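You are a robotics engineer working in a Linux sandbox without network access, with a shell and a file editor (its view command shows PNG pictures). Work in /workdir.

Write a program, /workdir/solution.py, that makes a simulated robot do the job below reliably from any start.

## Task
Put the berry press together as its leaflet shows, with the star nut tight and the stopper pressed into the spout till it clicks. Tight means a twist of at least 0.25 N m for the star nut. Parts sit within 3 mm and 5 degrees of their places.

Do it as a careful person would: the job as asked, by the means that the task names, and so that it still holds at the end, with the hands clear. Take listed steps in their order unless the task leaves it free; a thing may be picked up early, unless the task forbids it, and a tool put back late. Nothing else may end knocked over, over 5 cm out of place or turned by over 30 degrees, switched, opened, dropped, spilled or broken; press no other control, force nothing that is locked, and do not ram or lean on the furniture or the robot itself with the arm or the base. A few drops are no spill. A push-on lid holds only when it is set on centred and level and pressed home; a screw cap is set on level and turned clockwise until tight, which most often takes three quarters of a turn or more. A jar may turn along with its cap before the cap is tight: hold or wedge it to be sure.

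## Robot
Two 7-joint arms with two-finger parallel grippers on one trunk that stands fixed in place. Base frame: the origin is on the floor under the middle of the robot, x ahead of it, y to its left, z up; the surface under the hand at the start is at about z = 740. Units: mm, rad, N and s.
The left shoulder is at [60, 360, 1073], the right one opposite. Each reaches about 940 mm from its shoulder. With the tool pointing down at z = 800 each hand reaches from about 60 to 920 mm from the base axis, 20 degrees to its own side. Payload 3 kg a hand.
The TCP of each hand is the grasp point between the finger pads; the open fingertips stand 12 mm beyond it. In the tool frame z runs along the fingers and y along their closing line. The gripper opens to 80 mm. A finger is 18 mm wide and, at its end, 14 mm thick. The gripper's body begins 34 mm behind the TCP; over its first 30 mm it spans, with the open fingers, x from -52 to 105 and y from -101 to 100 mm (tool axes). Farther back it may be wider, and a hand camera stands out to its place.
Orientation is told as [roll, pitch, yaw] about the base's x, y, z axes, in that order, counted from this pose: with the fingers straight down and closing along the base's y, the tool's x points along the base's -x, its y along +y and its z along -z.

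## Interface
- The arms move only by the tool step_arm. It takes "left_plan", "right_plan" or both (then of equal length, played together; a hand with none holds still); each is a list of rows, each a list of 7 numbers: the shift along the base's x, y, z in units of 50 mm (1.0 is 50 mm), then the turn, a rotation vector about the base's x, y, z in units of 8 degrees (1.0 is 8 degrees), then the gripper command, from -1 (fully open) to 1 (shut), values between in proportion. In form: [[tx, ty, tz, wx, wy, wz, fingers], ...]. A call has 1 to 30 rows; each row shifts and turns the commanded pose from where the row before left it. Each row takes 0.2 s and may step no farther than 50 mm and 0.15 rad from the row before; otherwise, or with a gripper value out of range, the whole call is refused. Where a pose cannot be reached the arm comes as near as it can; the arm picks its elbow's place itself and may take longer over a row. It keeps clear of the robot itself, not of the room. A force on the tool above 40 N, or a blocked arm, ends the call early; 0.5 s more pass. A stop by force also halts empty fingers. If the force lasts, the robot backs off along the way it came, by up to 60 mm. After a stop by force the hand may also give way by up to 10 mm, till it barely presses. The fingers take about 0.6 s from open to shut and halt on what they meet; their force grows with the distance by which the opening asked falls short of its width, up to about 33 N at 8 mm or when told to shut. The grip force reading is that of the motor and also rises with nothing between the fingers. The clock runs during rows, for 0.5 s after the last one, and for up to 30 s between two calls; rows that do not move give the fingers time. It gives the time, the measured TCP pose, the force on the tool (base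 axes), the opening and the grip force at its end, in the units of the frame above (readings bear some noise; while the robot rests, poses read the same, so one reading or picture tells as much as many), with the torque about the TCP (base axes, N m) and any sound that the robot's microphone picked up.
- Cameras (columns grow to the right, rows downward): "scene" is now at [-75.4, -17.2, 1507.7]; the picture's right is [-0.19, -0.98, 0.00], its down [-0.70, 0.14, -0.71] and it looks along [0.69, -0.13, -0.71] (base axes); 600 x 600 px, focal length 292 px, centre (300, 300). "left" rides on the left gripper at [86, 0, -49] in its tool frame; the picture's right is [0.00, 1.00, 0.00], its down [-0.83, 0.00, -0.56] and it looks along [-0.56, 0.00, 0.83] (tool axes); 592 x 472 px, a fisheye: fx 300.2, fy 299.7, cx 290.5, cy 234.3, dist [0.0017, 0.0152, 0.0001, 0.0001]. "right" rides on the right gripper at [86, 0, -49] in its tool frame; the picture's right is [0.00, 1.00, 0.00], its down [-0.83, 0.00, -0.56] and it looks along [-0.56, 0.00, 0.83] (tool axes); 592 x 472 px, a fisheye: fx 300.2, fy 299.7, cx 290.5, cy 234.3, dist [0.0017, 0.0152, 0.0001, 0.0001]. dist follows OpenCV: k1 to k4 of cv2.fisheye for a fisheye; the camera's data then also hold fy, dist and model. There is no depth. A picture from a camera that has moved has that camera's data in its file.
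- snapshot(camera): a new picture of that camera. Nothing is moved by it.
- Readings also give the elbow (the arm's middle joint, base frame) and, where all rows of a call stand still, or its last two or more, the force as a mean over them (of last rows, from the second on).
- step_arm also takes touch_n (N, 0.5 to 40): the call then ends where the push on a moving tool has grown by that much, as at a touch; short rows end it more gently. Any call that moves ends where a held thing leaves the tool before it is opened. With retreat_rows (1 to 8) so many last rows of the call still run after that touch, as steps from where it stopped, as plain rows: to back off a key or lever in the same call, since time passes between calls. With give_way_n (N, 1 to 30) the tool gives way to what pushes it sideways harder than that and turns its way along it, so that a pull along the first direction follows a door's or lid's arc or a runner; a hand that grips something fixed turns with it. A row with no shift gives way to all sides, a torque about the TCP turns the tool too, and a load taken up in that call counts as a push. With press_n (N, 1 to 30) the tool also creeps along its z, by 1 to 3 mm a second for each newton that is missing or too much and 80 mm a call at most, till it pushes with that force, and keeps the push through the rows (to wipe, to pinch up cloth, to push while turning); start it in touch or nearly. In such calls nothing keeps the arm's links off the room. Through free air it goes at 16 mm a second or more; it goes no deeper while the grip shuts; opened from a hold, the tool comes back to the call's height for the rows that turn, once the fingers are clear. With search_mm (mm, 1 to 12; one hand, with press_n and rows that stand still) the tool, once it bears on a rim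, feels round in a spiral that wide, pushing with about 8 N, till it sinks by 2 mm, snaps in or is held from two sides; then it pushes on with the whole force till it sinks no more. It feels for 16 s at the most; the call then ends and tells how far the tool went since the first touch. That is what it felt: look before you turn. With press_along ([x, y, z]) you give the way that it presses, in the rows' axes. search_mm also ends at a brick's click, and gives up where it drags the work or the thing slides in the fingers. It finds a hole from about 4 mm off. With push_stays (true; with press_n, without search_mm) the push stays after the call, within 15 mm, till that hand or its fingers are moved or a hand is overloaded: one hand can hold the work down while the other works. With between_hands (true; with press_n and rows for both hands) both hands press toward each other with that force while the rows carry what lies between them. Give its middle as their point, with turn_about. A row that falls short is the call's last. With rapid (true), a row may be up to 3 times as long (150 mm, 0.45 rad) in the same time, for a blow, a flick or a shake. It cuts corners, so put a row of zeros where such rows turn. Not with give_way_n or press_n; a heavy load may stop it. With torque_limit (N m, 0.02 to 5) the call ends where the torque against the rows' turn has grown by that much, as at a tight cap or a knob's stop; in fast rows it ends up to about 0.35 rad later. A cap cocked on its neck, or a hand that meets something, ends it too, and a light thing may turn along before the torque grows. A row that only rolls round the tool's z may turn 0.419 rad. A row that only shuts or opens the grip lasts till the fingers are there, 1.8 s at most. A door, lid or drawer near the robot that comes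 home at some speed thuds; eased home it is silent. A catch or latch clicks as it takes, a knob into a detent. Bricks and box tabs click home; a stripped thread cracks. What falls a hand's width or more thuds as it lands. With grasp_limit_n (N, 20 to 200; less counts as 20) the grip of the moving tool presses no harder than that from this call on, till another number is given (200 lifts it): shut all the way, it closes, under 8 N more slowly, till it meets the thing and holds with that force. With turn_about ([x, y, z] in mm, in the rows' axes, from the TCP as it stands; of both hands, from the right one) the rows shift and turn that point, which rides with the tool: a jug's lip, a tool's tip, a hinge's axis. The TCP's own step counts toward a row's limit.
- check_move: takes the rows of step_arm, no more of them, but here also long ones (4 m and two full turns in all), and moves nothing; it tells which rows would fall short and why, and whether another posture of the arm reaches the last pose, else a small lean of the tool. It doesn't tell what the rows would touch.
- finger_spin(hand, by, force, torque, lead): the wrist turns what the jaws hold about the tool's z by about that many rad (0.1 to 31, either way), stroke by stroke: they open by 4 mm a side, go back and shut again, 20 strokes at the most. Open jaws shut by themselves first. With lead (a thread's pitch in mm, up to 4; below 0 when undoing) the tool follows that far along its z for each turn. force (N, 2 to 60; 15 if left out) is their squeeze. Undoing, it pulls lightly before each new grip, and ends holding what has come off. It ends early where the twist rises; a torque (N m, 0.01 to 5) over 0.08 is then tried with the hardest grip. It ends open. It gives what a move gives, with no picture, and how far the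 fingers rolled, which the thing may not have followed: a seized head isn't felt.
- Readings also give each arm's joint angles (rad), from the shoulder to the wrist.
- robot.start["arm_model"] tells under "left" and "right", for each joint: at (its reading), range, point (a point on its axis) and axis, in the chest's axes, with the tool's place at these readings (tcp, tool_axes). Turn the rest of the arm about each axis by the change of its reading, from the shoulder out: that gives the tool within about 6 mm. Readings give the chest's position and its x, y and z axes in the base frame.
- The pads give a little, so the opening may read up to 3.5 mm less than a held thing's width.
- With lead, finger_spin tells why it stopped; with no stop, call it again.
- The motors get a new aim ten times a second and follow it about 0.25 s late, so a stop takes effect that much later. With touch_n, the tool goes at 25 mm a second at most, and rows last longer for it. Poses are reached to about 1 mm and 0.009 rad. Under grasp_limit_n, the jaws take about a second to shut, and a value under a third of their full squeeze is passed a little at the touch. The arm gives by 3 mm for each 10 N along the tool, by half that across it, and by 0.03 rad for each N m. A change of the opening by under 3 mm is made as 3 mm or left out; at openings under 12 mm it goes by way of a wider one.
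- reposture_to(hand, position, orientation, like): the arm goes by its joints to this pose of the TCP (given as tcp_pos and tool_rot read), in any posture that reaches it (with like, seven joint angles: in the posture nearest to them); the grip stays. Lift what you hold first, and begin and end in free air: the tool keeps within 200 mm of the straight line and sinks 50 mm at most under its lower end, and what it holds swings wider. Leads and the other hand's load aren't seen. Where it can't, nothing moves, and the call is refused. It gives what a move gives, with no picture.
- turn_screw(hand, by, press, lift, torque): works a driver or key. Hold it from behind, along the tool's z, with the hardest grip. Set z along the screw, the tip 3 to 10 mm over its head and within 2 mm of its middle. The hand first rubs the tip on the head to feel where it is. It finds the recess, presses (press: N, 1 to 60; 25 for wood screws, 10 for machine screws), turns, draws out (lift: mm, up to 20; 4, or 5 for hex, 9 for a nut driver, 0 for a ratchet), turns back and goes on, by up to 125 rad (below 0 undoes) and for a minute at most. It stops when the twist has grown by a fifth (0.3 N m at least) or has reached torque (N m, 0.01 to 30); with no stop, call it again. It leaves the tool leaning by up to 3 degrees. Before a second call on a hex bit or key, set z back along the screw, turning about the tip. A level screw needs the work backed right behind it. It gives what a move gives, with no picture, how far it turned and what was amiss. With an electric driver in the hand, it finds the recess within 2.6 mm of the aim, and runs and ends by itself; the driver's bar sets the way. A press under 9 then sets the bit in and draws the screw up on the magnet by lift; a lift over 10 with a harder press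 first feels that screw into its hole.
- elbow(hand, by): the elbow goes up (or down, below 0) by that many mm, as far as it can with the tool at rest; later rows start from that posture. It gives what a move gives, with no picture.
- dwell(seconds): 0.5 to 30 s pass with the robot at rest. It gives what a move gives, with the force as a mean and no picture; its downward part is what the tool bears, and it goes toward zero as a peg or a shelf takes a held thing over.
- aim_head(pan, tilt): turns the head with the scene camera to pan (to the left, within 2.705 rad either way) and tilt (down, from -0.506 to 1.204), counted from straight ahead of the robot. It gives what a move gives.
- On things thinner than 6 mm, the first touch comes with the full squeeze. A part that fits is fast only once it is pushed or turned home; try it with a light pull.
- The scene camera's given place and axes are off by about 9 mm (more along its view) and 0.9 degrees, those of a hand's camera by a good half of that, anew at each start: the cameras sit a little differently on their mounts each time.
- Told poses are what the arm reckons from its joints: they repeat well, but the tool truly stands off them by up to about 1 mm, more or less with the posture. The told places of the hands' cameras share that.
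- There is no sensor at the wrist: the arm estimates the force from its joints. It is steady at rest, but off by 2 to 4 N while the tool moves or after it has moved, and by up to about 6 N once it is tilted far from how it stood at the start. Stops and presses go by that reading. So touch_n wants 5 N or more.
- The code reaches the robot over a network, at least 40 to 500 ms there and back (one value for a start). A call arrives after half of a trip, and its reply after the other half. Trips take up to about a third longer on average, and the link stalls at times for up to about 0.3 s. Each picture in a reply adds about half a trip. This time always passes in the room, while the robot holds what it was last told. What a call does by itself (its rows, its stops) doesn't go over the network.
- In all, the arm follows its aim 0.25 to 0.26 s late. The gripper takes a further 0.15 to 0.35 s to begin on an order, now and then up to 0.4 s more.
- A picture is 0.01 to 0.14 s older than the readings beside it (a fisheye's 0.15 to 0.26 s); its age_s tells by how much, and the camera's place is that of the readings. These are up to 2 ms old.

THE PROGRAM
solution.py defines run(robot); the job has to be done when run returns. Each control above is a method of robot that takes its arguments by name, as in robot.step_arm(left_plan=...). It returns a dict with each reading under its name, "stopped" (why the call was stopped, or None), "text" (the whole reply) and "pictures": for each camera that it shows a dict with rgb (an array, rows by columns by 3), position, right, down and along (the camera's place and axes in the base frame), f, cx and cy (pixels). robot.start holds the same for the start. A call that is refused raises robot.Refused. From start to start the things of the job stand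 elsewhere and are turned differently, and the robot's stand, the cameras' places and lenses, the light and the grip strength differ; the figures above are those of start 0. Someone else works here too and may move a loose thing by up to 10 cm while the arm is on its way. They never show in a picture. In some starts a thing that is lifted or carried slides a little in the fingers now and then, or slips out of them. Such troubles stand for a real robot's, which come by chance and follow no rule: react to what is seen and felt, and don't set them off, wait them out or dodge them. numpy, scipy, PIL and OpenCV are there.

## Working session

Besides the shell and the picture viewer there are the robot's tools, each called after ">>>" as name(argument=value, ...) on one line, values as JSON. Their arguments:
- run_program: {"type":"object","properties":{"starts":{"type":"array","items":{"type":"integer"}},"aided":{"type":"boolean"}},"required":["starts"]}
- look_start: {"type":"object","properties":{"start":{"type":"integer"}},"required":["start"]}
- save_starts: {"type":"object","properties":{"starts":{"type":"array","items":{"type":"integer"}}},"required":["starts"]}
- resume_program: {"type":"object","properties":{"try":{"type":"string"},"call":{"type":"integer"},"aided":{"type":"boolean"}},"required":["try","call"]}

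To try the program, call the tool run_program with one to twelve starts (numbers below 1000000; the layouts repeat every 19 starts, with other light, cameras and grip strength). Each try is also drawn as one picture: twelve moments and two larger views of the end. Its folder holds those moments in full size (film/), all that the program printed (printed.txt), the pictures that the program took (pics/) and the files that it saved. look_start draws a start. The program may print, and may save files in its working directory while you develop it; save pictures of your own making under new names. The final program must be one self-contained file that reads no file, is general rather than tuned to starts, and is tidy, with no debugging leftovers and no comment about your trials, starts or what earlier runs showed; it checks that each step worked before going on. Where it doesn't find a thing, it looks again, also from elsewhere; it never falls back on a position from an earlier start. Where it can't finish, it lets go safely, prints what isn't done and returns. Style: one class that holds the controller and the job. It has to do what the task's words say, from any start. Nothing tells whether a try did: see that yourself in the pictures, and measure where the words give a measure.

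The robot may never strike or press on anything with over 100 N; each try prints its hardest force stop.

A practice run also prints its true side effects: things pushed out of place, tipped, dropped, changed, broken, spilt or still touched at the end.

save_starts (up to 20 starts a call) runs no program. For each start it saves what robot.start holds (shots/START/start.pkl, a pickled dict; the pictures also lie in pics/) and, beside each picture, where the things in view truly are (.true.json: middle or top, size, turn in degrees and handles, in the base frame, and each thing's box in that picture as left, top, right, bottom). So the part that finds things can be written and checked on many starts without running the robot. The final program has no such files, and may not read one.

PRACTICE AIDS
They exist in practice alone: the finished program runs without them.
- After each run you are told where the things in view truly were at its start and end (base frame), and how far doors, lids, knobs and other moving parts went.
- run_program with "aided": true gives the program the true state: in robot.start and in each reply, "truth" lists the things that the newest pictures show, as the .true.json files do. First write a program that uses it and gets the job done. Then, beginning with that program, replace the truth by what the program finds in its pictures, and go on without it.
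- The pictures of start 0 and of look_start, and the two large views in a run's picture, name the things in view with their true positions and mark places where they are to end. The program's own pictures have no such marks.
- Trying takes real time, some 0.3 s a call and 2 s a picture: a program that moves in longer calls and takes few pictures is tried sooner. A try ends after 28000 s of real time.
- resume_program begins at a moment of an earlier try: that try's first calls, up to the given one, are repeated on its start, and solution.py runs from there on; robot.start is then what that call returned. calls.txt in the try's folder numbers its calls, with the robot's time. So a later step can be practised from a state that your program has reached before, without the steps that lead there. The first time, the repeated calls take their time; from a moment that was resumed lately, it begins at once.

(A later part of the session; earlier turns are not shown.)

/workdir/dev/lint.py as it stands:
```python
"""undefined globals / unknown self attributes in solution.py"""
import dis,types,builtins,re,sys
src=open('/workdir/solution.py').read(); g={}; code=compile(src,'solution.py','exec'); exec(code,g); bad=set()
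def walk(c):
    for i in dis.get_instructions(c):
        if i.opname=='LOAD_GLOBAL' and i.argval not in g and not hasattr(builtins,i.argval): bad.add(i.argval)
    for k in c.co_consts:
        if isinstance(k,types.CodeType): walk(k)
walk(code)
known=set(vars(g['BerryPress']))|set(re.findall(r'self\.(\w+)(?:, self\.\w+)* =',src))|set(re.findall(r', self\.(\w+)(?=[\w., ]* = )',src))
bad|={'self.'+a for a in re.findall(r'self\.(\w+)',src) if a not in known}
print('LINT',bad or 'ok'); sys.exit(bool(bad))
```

>>> run_program(starts=[0,2,4,6,8,11,12,16], aided=true)

```text
start 0: the program ran to its end; ended at 1650 s after 822 calls; force stops 0; side effects: none; picture: runs/035_start0/film.png
truly, at the start (base frame, mm): oak stave middle [639.0, 258.0, 796.0], turned -98.0 degrees; oak stave middle [633.0, 219.0, 796.0], turned -98.0 degrees; oak stave middle [627.0, 179.0, 796.0], turned -98.0 degrees; oak stave middle [622.0, 140.0, 796.0], turned -98.0 degrees; oak stave middle [681.0, 252.0, 796.0], turned -98.0 degrees; oak stave middle [675.0, 213.0, 796.0], turned -98.0 degrees; oak stave middle [669.0, 173.0, 796.0], turned -98.0 degrees; oak stave middle [663.0, 133.0, 796.0], turned -98.0 degrees; oak stave middle [722.0, 246.0, 796.0], turned -98.0 degrees; oak stave middle [716.0, 207.0, 796.0], turned -98.0 degrees; oak stave middle [710.0, 167.0, 796.0], turned -98.0 degrees; oak stave middle [705.0, 127.0, 796.0], turned -98.0 degrees; drain disc middle [462.0, -237.0, 750.0], turned 135.0 degrees; beech plunger middle [441.0, -451.0, 766.0], turned 154.0 degrees; basket hoop middle [663.0, -254.0, 749.0], turned 119.0 degrees; walnut spacer middle [665.0, -433.0, 751.0], turned -83.0 degrees
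truly, at the end (base frame, mm): 
Trouble: the disc is not where it was.
Trouble: test drop of the disc at [ 544. -144.  867.].
Trouble: no hand can get at the disc.
Trouble: test drop of the stave at [664. 149. 799.].
Trouble: test drop of the plunger at [ 523. -182.  896.].
Trouble: test drop of the spacer at [559. -61. 945.].
Trouble: test drop of the washer at [529.  62. 890.].
The press is put together.

start 2: the program ran to its end; ended at 1450 s after 718 calls; force stops 0; side effects: none; picture: runs/035_start2/film.png
truly, at the start (base frame, mm): oak stave middle [496.0, 408.0, 796.0], turned -78.0 degrees; oak stave middle [504.0, 369.0, 796.0], turned -78.0 degrees; oak stave middle [512.0, 330.0, 796.0], turned -78.0 degrees; oak stave middle [521.0, 291.0, 796.0], turned -78.0 degrees; oak stave middle [537.0, 417.0, 796.0], turned -78.0 degrees; oak stave middle [545.0, 378.0, 796.0], turned -78.0 degrees; oak stave middle [554.0, 339.0, 796.0], turned -78.0 degrees; oak stave middle [562.0, 299.0, 796.0], turned -78.0 degrees; oak stave middle [578.0, 426.0, 796.0], turned -78.0 degrees; oak stave middle [586.0, 386.0, 796.0], turned -78.0 degrees; oak stave middle [595.0, 347.0, 796.0], turned -78.0 degrees; oak stave middle [603.0, 308.0, 796.0], turned -78.0 degrees; drain disc middle [597.0, -101.0, 750.0], turned -104.0 degrees; beech plunger middle [366.0, -174.0, 766.0], turned -50.0 degrees; basket hoop middle [547.0, -284.0, 749.0], turned -178.0 degrees; walnut spacer middle [627.0, 0.0, 751.0], turned -87.0 degrees
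truly, at the end (base frame, mm): oak stave middle [480.0, 142.0, 812.0], turned -149.0 degrees; oak stave middle [570.0, 90.0, 812.0], turned 90.0 degrees; oak stave middle [459.0, 60.0, 812.0], turned -60.0 degrees; oak stave middle [510.0, 30.0, 812.0], turned 180.0 degrees; oak stave middle [540.0, 142.0, 812.0], turned 150.0 degrees; oak stave middle [458.0, 120.0, 812.0], turned -120.0 degrees; oak stave middle [562.0, 60.0, 812.0], turned 60.0 degrees; oak stave middle [480.0, 38.0, 812.0], turned -30.0 degrees; oak stave middle [510.0, 149.0, 812.0], turned 180.0 degrees; oak stave middle [562.0, 120.0, 812.0], turned 120.0 degrees; oak stave middle [450.0, 90.0, 812.0], turned -90.0 degrees; oak stave middle [540.0, 38.0, 812.0], turned -150.0 degrees; drain disc middle [510.0, 90.0, 790.0], turned -75.0 degrees; beech plunger middle [510.0, 90.0, 827.0], turned -162.0 degrees; basket hoop middle [511.0, 91.0, 856.0], turned -178.0 degrees; walnut spacer middle [510.0, 89.0, 864.0], turned -162.0 degrees
Trouble: test drop of the stave at [530. 265. 798.].
Trouble: test drop of the plunger at [488.  53. 947.].
Trouble: test drop of the washer at [506.  98. 949.].
Trouble: test drop of the stopper at [343. 128. 899.].
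The press is put together.

start 4: the program ran to its end; ended at 1593 s after 820 calls; force stops 0; side effects: bp drain on the floor; picture: runs/035_start4/film.png
truly, at the start (base frame, mm): oak stave middle [648.0, 280.0, 796.0], turned -112.0 degrees; oak stave middle [633.0, 243.0, 796.0], turned -112.0 degrees; oak stave middle [618.0, 206.0, 796.0], turned -112.0 degrees; oak stave middle [603.0, 169.0, 796.0], turned -112.0 degrees; oak stave middle [687.0, 264.0, 796.0], turned -112.0 degrees; oak stave middle [672.0, 227.0, 796.0], turned -112.0 degrees; oak stave middle [657.0, 190.0, 796.0], turned -112.0 degrees; oak stave middle [642.0, 153.0, 796.0], turned -112.0 degrees; oak stave middle [726.0, 248.0, 796.0], turned -112.0 degrees; oak stave middle [711.0, 211.0, 796.0], turned -112.0 degrees; oak stave middle [696.0, 174.0, 796.0], turned -112.0 degrees; oak stave middle [681.0, 137.0, 796.0], turned -112.0 degrees; drain disc middle [416.0, -103.0, 750.0], turned -163.0 degrees; beech plunger middle [470.0, -312.0, 766.0], turned 137.0 degrees; basket hoop middle [670.0, -243.0, 749.0], turned -5.0 degrees; walnut spacer middle [567.0, -469.0, 751.0], turned -27.0 degrees
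truly, at the end (base frame, mm): oak stave middle [648.0, 280.0, 796.0], turned -112.0 degrees; oak stave middle [633.0, 243.0, 796.0], turned -112.0 degrees; oak stave middle [618.0, 206.0, 796.0], turned -112.0 degrees; oak stave middle [603.0, 169.0, 796.0], turned -112.0 degrees; oak stave middle [687.0, 264.0, 796.0], turned -112.0 degrees; oak stave middle [672.0, 227.0, 796.0], turned -112.0 degrees; oak stave middle [657.0, 190.0, 796.0], turned -112.0 degrees; oak stave middle [642.0, 153.0, 796.0], turned -112.0 degrees; oak stave middle [726.0, 248.0, 796.0], turned -112.0 degrees; oak stave middle [711.0, 211.0, 796.0], turned -112.0 degrees; oak stave middle [696.0, 174.0, 796.0], turned -112.0 degrees; oak stave middle [681.0, 137.0, 796.0], turned -112.0 degrees; beech plunger middle [470.0, -312.0, 766.0], turned 137.0 degrees; basket hoop middle [670.0, -243.0, 749.0], turned -5.0 degrees; walnut spacer middle [567.0, -469.0, 751.0], turned -27.0 degrees; walnut spacer middle [654.0, -414.0, 751.0], turned 48.0 degrees
Trouble: test drop of the disc at [560. -11. 946.].
Trouble: no hand can get at the disc.
Trouble: no hand can get at the disc.
Trouble: no hand can get at the disc.
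Trouble: no hand can get at the disc.
Trouble: the disc is not where it was.
Trouble: no hand can get at the disc.
Trouble: no hand can get at the disc.
Not done: disc, stave, hoop, plunger, spacer, washer, nut, stopper.

start 6: the program ran to its end; ended at 1432 s after 716 calls; force stops 0; side effects: none; picture: runs/035_start6/film.png
truly, at the start (base frame, mm): oak stave middle [486.0, 379.0, 796.0], turned -95.0 degrees; oak stave middle [483.0, 339.0, 796.0], turned -95.0 degrees; oak stave middle [479.0, 299.0, 796.0], turned -95.0 degrees; oak stave middle [475.0, 259.0, 796.0], turned -95.0 degrees; oak stave middle [528.0, 375.0, 796.0], turned -95.0 degrees; oak stave middle [524.0, 335.0, 796.0], turned -95.0 degrees; oak stave middle [521.0, 295.0, 796.0], turned -95.0 degrees; oak stave middle [517.0, 256.0, 796.0], turned -95.0 degrees; oak stave middle [570.0, 371.0, 796.0], turned -95.0 degrees; oak stave middle [566.0, 332.0, 796.0], turned -95.0 degrees; oak stave middle [563.0, 292.0, 796.0], turned -95.0 degrees; oak stave middle [559.0, 252.0, 796.0], turned -95.0 degrees; drain disc middle [321.0, -72.0, 750.0], turned -101.0 degrees; beech plunger middle [384.0, -226.0, 766.0], turned 167.0 degrees; basket hoop middle [599.0, -186.0, 749.0], turned -21.0 degrees; walnut spacer middle [747.0, -347.0, 751.0], turned 39.0 degrees
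truly, at the end (base frame, mm): oak stave middle [510.0, 101.0, 812.0], turned 180.0 degrees; oak stave middle [562.0, 70.0, 812.0], turned 120.0 degrees; oak stave middle [450.0, 40.0, 812.0], turned -90.0 degrees; oak stave middle [540.0, -12.0, 812.0], turned 30.0 degrees; oak stave middle [480.0, 92.0, 812.0], turned -150.0 degrees; oak stave middle [570.0, 40.0, 812.0], turned -90.0 degrees; oak stave middle [458.0, 10.0, 812.0], turned -59.0 degrees; oak stave middle [510.0, -20.0, 812.0], turned -180.0 degrees; oak stave middle [540.0, 92.0, 812.0], turned 150.0 degrees; oak stave middle [458.0, 70.0, 812.0], turned -121.0 degrees; oak stave middle [560.0, 11.0, 812.0], turned 60.0 degrees; oak stave middle [480.0, -12.0, 812.0], turned -30.0 degrees; drain disc middle [510.0, 40.0, 790.0], turned -73.0 degrees; beech plunger middle [510.0, 40.0, 827.0], turned 100.0 degrees; basket hoop middle [510.0, 41.0, 856.0], turned 22.0 degrees; walnut spacer middle [510.0, 39.0, 864.0], turned 54.0 degrees
Trouble: test drop of the stave at [567.  62. 853.].
Trouble: test drop of the plunger at [464. -55. 944.].
Trouble: test drop of the washer at [410. 137. 877.].
Trouble: test drop of the nut at [512.  75. 946.].
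The press is put together.

start 8: the program ran to its end; ended at 1160 s after 478 calls; force stops 0; side effects: bp drain on the floor; picture: runs/035_start8/film.png
truly, at the start (base frame, mm): oak stave middle [528.0, 390.0, 796.0], turned -87.0 degrees; oak stave middle [530.0, 350.0, 796.0], turned -87.0 degrees; oak stave middle [532.0, 310.0, 796.0], turned -87.0 degrees; oak stave middle [535.0, 270.0, 796.0], turned -87.0 degrees; oak stave middle [569.0, 393.0, 796.0], turned -87.0 degrees; oak stave middle [572.0, 353.0, 796.0], turned -87.0 degrees; oak stave middle [574.0, 313.0, 796.0], turned -87.0 degrees; oak stave middle [577.0, 273.0, 796.0], turned -87.0 degrees; oak stave middle [611.0, 395.0, 796.0], turned -87.0 degrees; oak stave middle [614.0, 355.0, 796.0], turned -87.0 degrees; oak stave middle [616.0, 315.0, 796.0], turned -87.0 degrees; oak stave middle [619.0, 275.0, 796.0], turned -87.0 degrees; drain disc middle [382.0, -182.0, 750.0], turned -133.0 degrees; beech plunger middle [397.0, -415.0, 766.0], turned -10.0 degrees; basket hoop middle [562.0, -218.0, 749.0], turned -74.0 degrees; walnut spacer middle [641.0, -374.0, 751.0], turned 14.0 degrees
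truly, at the end (base frame, mm): oak stave middle [528.0, 390.0, 796.0], turned -87.0 degrees; oak stave middle [530.0, 350.0, 796.0], turned -87.0 degrees; oak stave middle [532.0, 310.0, 796.0], turned -87.0 degrees; oak stave middle [535.0, 270.0, 796.0], turned -87.0 degrees; oak stave middle [569.0, 393.0, 796.0], turned -87.0 degrees; oak stave middle [572.0, 353.0, 796.0], turned -87.0 degrees; oak stave middle [574.0, 313.0, 796.0], turned -87.0 degrees; oak stave middle [577.0, 273.0, 796.0], turned -87.0 degrees; oak stave middle [611.0, 395.0, 796.0], turned -87.0 degrees; oak stave middle [614.0, 355.0, 796.0], turned -87.0 degrees; oak stave middle [616.0, 315.0, 796.0], turned -87.0 degrees; oak stave middle [619.0, 275.0, 796.0], turned -87.0 degrees; beech plunger middle [397.0, -415.0, 766.0], turned -10.0 degrees; basket hoop middle [562.0, -218.0, 749.0], turned -74.0 degrees; walnut spacer middle [641.0, -374.0, 751.0], turned 14.0 degrees; walnut spacer middle [847.0, -247.0, 751.0], turned 0.0 degrees
Trouble: test drop of the disc at [489.   4. 947.].
Trouble: the disc is not where it was.
Trouble: the disc is not where it was.
Trouble: no hand can get at the disc.
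Trouble: the disc is not where it was.
Trouble: no hand can get at the disc.
Trouble: no hand can get at the disc.
Trouble: no hand can get at the disc.
Not done: disc, stave, hoop, plunger, spacer, washer, nut, stopper.

start 11: the program ran to its end; ended at 1602 s after 773 calls; force stops 0; side effects: none; picture: runs/035_start11/film.png
truly, at the start (base frame, mm): oak stave middle [535.0, 240.0, 796.0], turned -100.0 degrees; oak stave middle [528.0, 200.0, 796.0], turned -100.0 degrees; oak stave middle [521.0, 161.0, 796.0], turned -100.0 degrees; oak stave middle [514.0, 122.0, 796.0], turned -100.0 degrees; oak stave middle [577.0, 232.0, 796.0], turned -100.0 degrees; oak stave middle [569.0, 193.0, 796.0], turned -100.0 degrees; oak stave middle [562.0, 154.0, 796.0], turned -100.0 degrees; oak stave middle [555.0, 114.0, 796.0], turned -100.0 degrees; oak stave middle [618.0, 225.0, 796.0], turned -100.0 degrees; oak stave middle [611.0, 185.0, 796.0], turned -100.0 degrees; oak stave middle [604.0, 146.0, 796.0], turned -100.0 degrees; oak stave middle [596.0, 107.0, 796.0], turned -100.0 degrees; drain disc middle [456.0, -267.0, 750.0], turned -155.0 degrees; beech plunger middle [421.0, -440.0, 766.0], turned -125.0 degrees; basket hoop middle [633.0, -348.0, 749.0], turned -97.0 degrees; walnut spacer middle [776.0, -386.0, 751.0], turned -161.0 degrees
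truly, at the end (base frame, mm): oak stave middle [612.0, -80.0, 812.0], turned 120.0 degrees; oak stave middle [500.0, -110.0, 812.0], turned -91.0 degrees; oak stave middle [590.0, -162.0, 812.0], turned 30.0 degrees; oak stave middle [590.0, -58.0, 812.0], turned 150.0 degrees; oak stave middle [508.0, -80.0, 812.0], turned -120.0 degrees; oak stave middle [612.0, -141.0, 812.0], turned 60.0 degrees; oak stave middle [530.0, -162.0, 812.0], turned 150.0 degrees; oak stave middle [530.0, -58.0, 812.0], turned -149.0 degrees; oak stave middle [620.0, -110.0, 812.0], turned 90.0 degrees; oak stave middle [508.0, -140.0, 812.0], turned -60.0 degrees; oak stave middle [560.0, -170.0, 812.0], turned -180.0 degrees; drain disc middle [560.0, -110.0, 790.0], turned -140.0 degrees; beech plunger middle [561.0, -110.0, 827.0], turned -79.0 degrees; basket hoop middle [561.0, -110.0, 856.0], turned -46.0 degrees; walnut spacer middle [560.0, -111.0, 886.0], turned 122.0 degrees; walnut spacer middle [560.0, -110.0, 864.0], turned 164.0 degrees
Trouble: test drop of the stave at [ 530. -163.  895.].
Trouble: test drop of the hoop at [ 618. -292.  853.].
Trouble: test drop of the spacer at [ 619. -185.  916.].
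Trouble: test drop of the washer at [464. -13. 888.].
The press is put together.

start 12: the program ran to its end; ended at 1927 s after 1253 calls; force stops 0; side effects: none; picture: runs/035_start12/film.png
truly, at the start (base frame, mm): oak stave middle [560.0, 424.0, 796.0], turned -102.0 degrees; oak stave middle [552.0, 385.0, 796.0], turned -102.0 degrees; oak stave middle [544.0, 346.0, 796.0], turned -102.0 degrees; oak stave middle [536.0, 307.0, 796.0], turned -102.0 degrees; oak stave middle [601.0, 416.0, 796.0], turned -102.0 degrees; oak stave middle [593.0, 377.0, 796.0], turned -102.0 degrees; oak stave middle [585.0, 338.0, 796.0], turned -102.0 degrees; oak stave middle [577.0, 298.0, 796.0], turned -102.0 degrees; oak stave middle [642.0, 407.0, 796.0], turned -102.0 degrees; oak stave middle [634.0, 368.0, 796.0], turned -102.0 degrees; oak stave middle [626.0, 329.0, 796.0], turned -102.0 degrees; oak stave middle [618.0, 290.0, 796.0], turned -102.0 degrees; drain disc middle [391.0, -76.0, 750.0], turned -65.0 degrees; beech plunger middle [362.0, -223.0, 766.0], turned 3.0 degrees; basket hoop middle [600.0, -130.0, 749.0], turned -175.0 degrees; walnut spacer middle [455.0, -340.0, 751.0], turned 178.0 degrees
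truly, at the end (base frame, mm): oak stave middle [540.0, 142.0, 812.0], turned 150.0 degrees; oak stave middle [458.0, 120.0, 812.0], turned -120.0 degrees; oak stave middle [540.0, 38.0, 812.0], turned -150.0 degrees; oak stave middle [479.0, 38.0, 812.0], turned 149.0 degrees; oak stave middle [562.0, 120.0, 812.0], turned 120.0 degrees; oak stave middle [571.0, 90.0, 812.0], turned 90.0 degrees; oak stave middle [450.0, 90.0, 812.0], turned -90.0 degrees; oak stave middle [510.0, 30.0, 812.0], turned 180.0 degrees; oak stave middle [480.0, 142.0, 812.0], turned -150.0 degrees; oak stave middle [562.0, 60.0, 812.0], turned 60.0 degrees; oak stave middle [459.0, 60.0, 812.0], turned -60.0 degrees; drain disc middle [511.0, 90.0, 790.0], turned -41.0 degrees; beech plunger middle [510.0, 90.0, 827.0], turned 32.0 degrees; basket hoop middle [510.0, 89.0, 856.0], turned -177.0 degrees; walnut spacer middle [510.0, 91.0, 886.0], turned 134.0 degrees; walnut spacer middle [510.0, 90.0, 864.0], turned -81.0 degrees
Trouble: the disc is not where it was.
Trouble: test drop of the disc at [481. -53. 872.].
Trouble: the stave slipped out of the fingers.
Trouble: test drop of the stave at [560. 170. 799.].
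Trouble: no hand can get at the stave.
Trouble: test drop of the spacer at [510.  90. 935.].
Trouble: test drop of the nut at [423.  70. 903.].
Trouble: the nut is not where it was.
Trouble: the nut is not where it was.
The press is put together.

start 16: the program ran to its end; ended at 1661 s after 820 calls; force stops 0; side effects: none; picture: runs/035_start16/film.png
truly, at the start (base frame, mm): oak stave middle [562.0, 208.0, 796.0], turned -51.0 degrees; oak stave middle [587.0, 177.0, 796.0], turned -51.0 degrees; oak stave middle [613.0, 146.0, 796.0], turned -51.0 degrees; oak stave middle [638.0, 115.0, 796.0], turned -51.0 degrees; oak stave middle [595.0, 234.0, 796.0], turned -51.0 degrees; oak stave middle [620.0, 203.0, 796.0], turned -51.0 degrees; oak stave middle [645.0, 172.0, 796.0], turned -51.0 degrees; oak stave middle [670.0, 141.0, 796.0], turned -51.0 degrees; oak stave middle [627.0, 261.0, 796.0], turned -51.0 degrees; oak stave middle [653.0, 230.0, 796.0], turned -51.0 degrees; oak stave middle [678.0, 199.0, 796.0], turned -51.0 degrees; oak stave middle [703.0, 168.0, 796.0], turned -51.0 degrees; drain disc middle [431.0, -202.0, 750.0], turned 31.0 degrees; beech plunger middle [580.0, -446.0, 766.0], turned -89.0 degrees; basket hoop middle [632.0, -231.0, 749.0], turned -66.0 degrees; walnut spacer middle [770.0, -340.0, 751.0], turned -93.0 degrees
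truly, at the end (base frame, mm): oak stave middle [508.0, 20.0, 812.0], turned -120.0 degrees; oak stave middle [590.0, -62.0, 812.0], turned 30.0 degrees; oak stave middle [560.0, -70.0, 812.0], turned 180.0 degrees; oak stave middle [530.0, -62.0, 812.0], turned -31.0 degrees; oak stave middle [612.0, 20.0, 812.0], turned 120.0 degrees; oak stave middle [620.0, -10.0, 812.0], turned 90.0 degrees; oak stave middle [612.0, -40.0, 812.0], turned 60.0 degrees; oak stave middle [508.0, -41.0, 812.0], turned -60.0 degrees; oak stave middle [590.0, 42.0, 812.0], turned 151.0 degrees; oak stave middle [560.0, 50.0, 812.0], turned 179.0 degrees; oak stave middle [500.0, -10.0, 812.0], turned -90.0 degrees; oak stave middle [530.0, 42.0, 812.0], turned -151.0 degrees; drain disc middle [560.0, -11.0, 790.0], turned 46.0 degrees; beech plunger middle [561.0, -10.0, 827.0], turned -23.0 degrees; basket hoop middle [560.0, -10.0, 856.0], turned -147.0 degrees; walnut spacer middle [561.0, -10.0, 886.0], turned -38.0 degrees
Trouble: test drop of the stave at [542.  43. 849.].
Trouble: test drop of the hoop at [ 602. -136.  942.].
Trouble: test drop of the plunger at [ 568. -199.  873.].
Trouble: test drop of the spacer at [566. -20. 946.].
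Trouble: test drop of the washer at [559.  -9. 936.].
Trouble: no hand can get at the washer.
Trouble: no hand can get at the washer.
Trouble: no hand can get at the washer.
Trouble: no hand can get at the washer.
Trouble: no hand can get at the washer.
Trouble: no hand can get at the washer.
Trouble: no hand can get at the washer.
Not done: washer, nut, stopper.
```

```bash
cd /workdir; cat dev/mk.sh; ls; wc -l parts/*
```

```text
#!/bin/sh
cd /workdir; cat parts/[1-9]_*.py > solution.py
[ "$1" = final ] || cat dev/dbg.py >> solution.py
python3 -m py_compile solution.py && rm -rf __pycache__
python3 dev/lint.py
bak
dev
parts
pics
runs
shots
solution.py
start0
view
  193 parts/1_geometry.py
  177 parts/2_models.py
  186 parts/3_motion.py
  237 parts/4_vision.py
  194 parts/5_survey.py
  253 parts/6_handling.py
  162 parts/7_job.py
 1402 total
```

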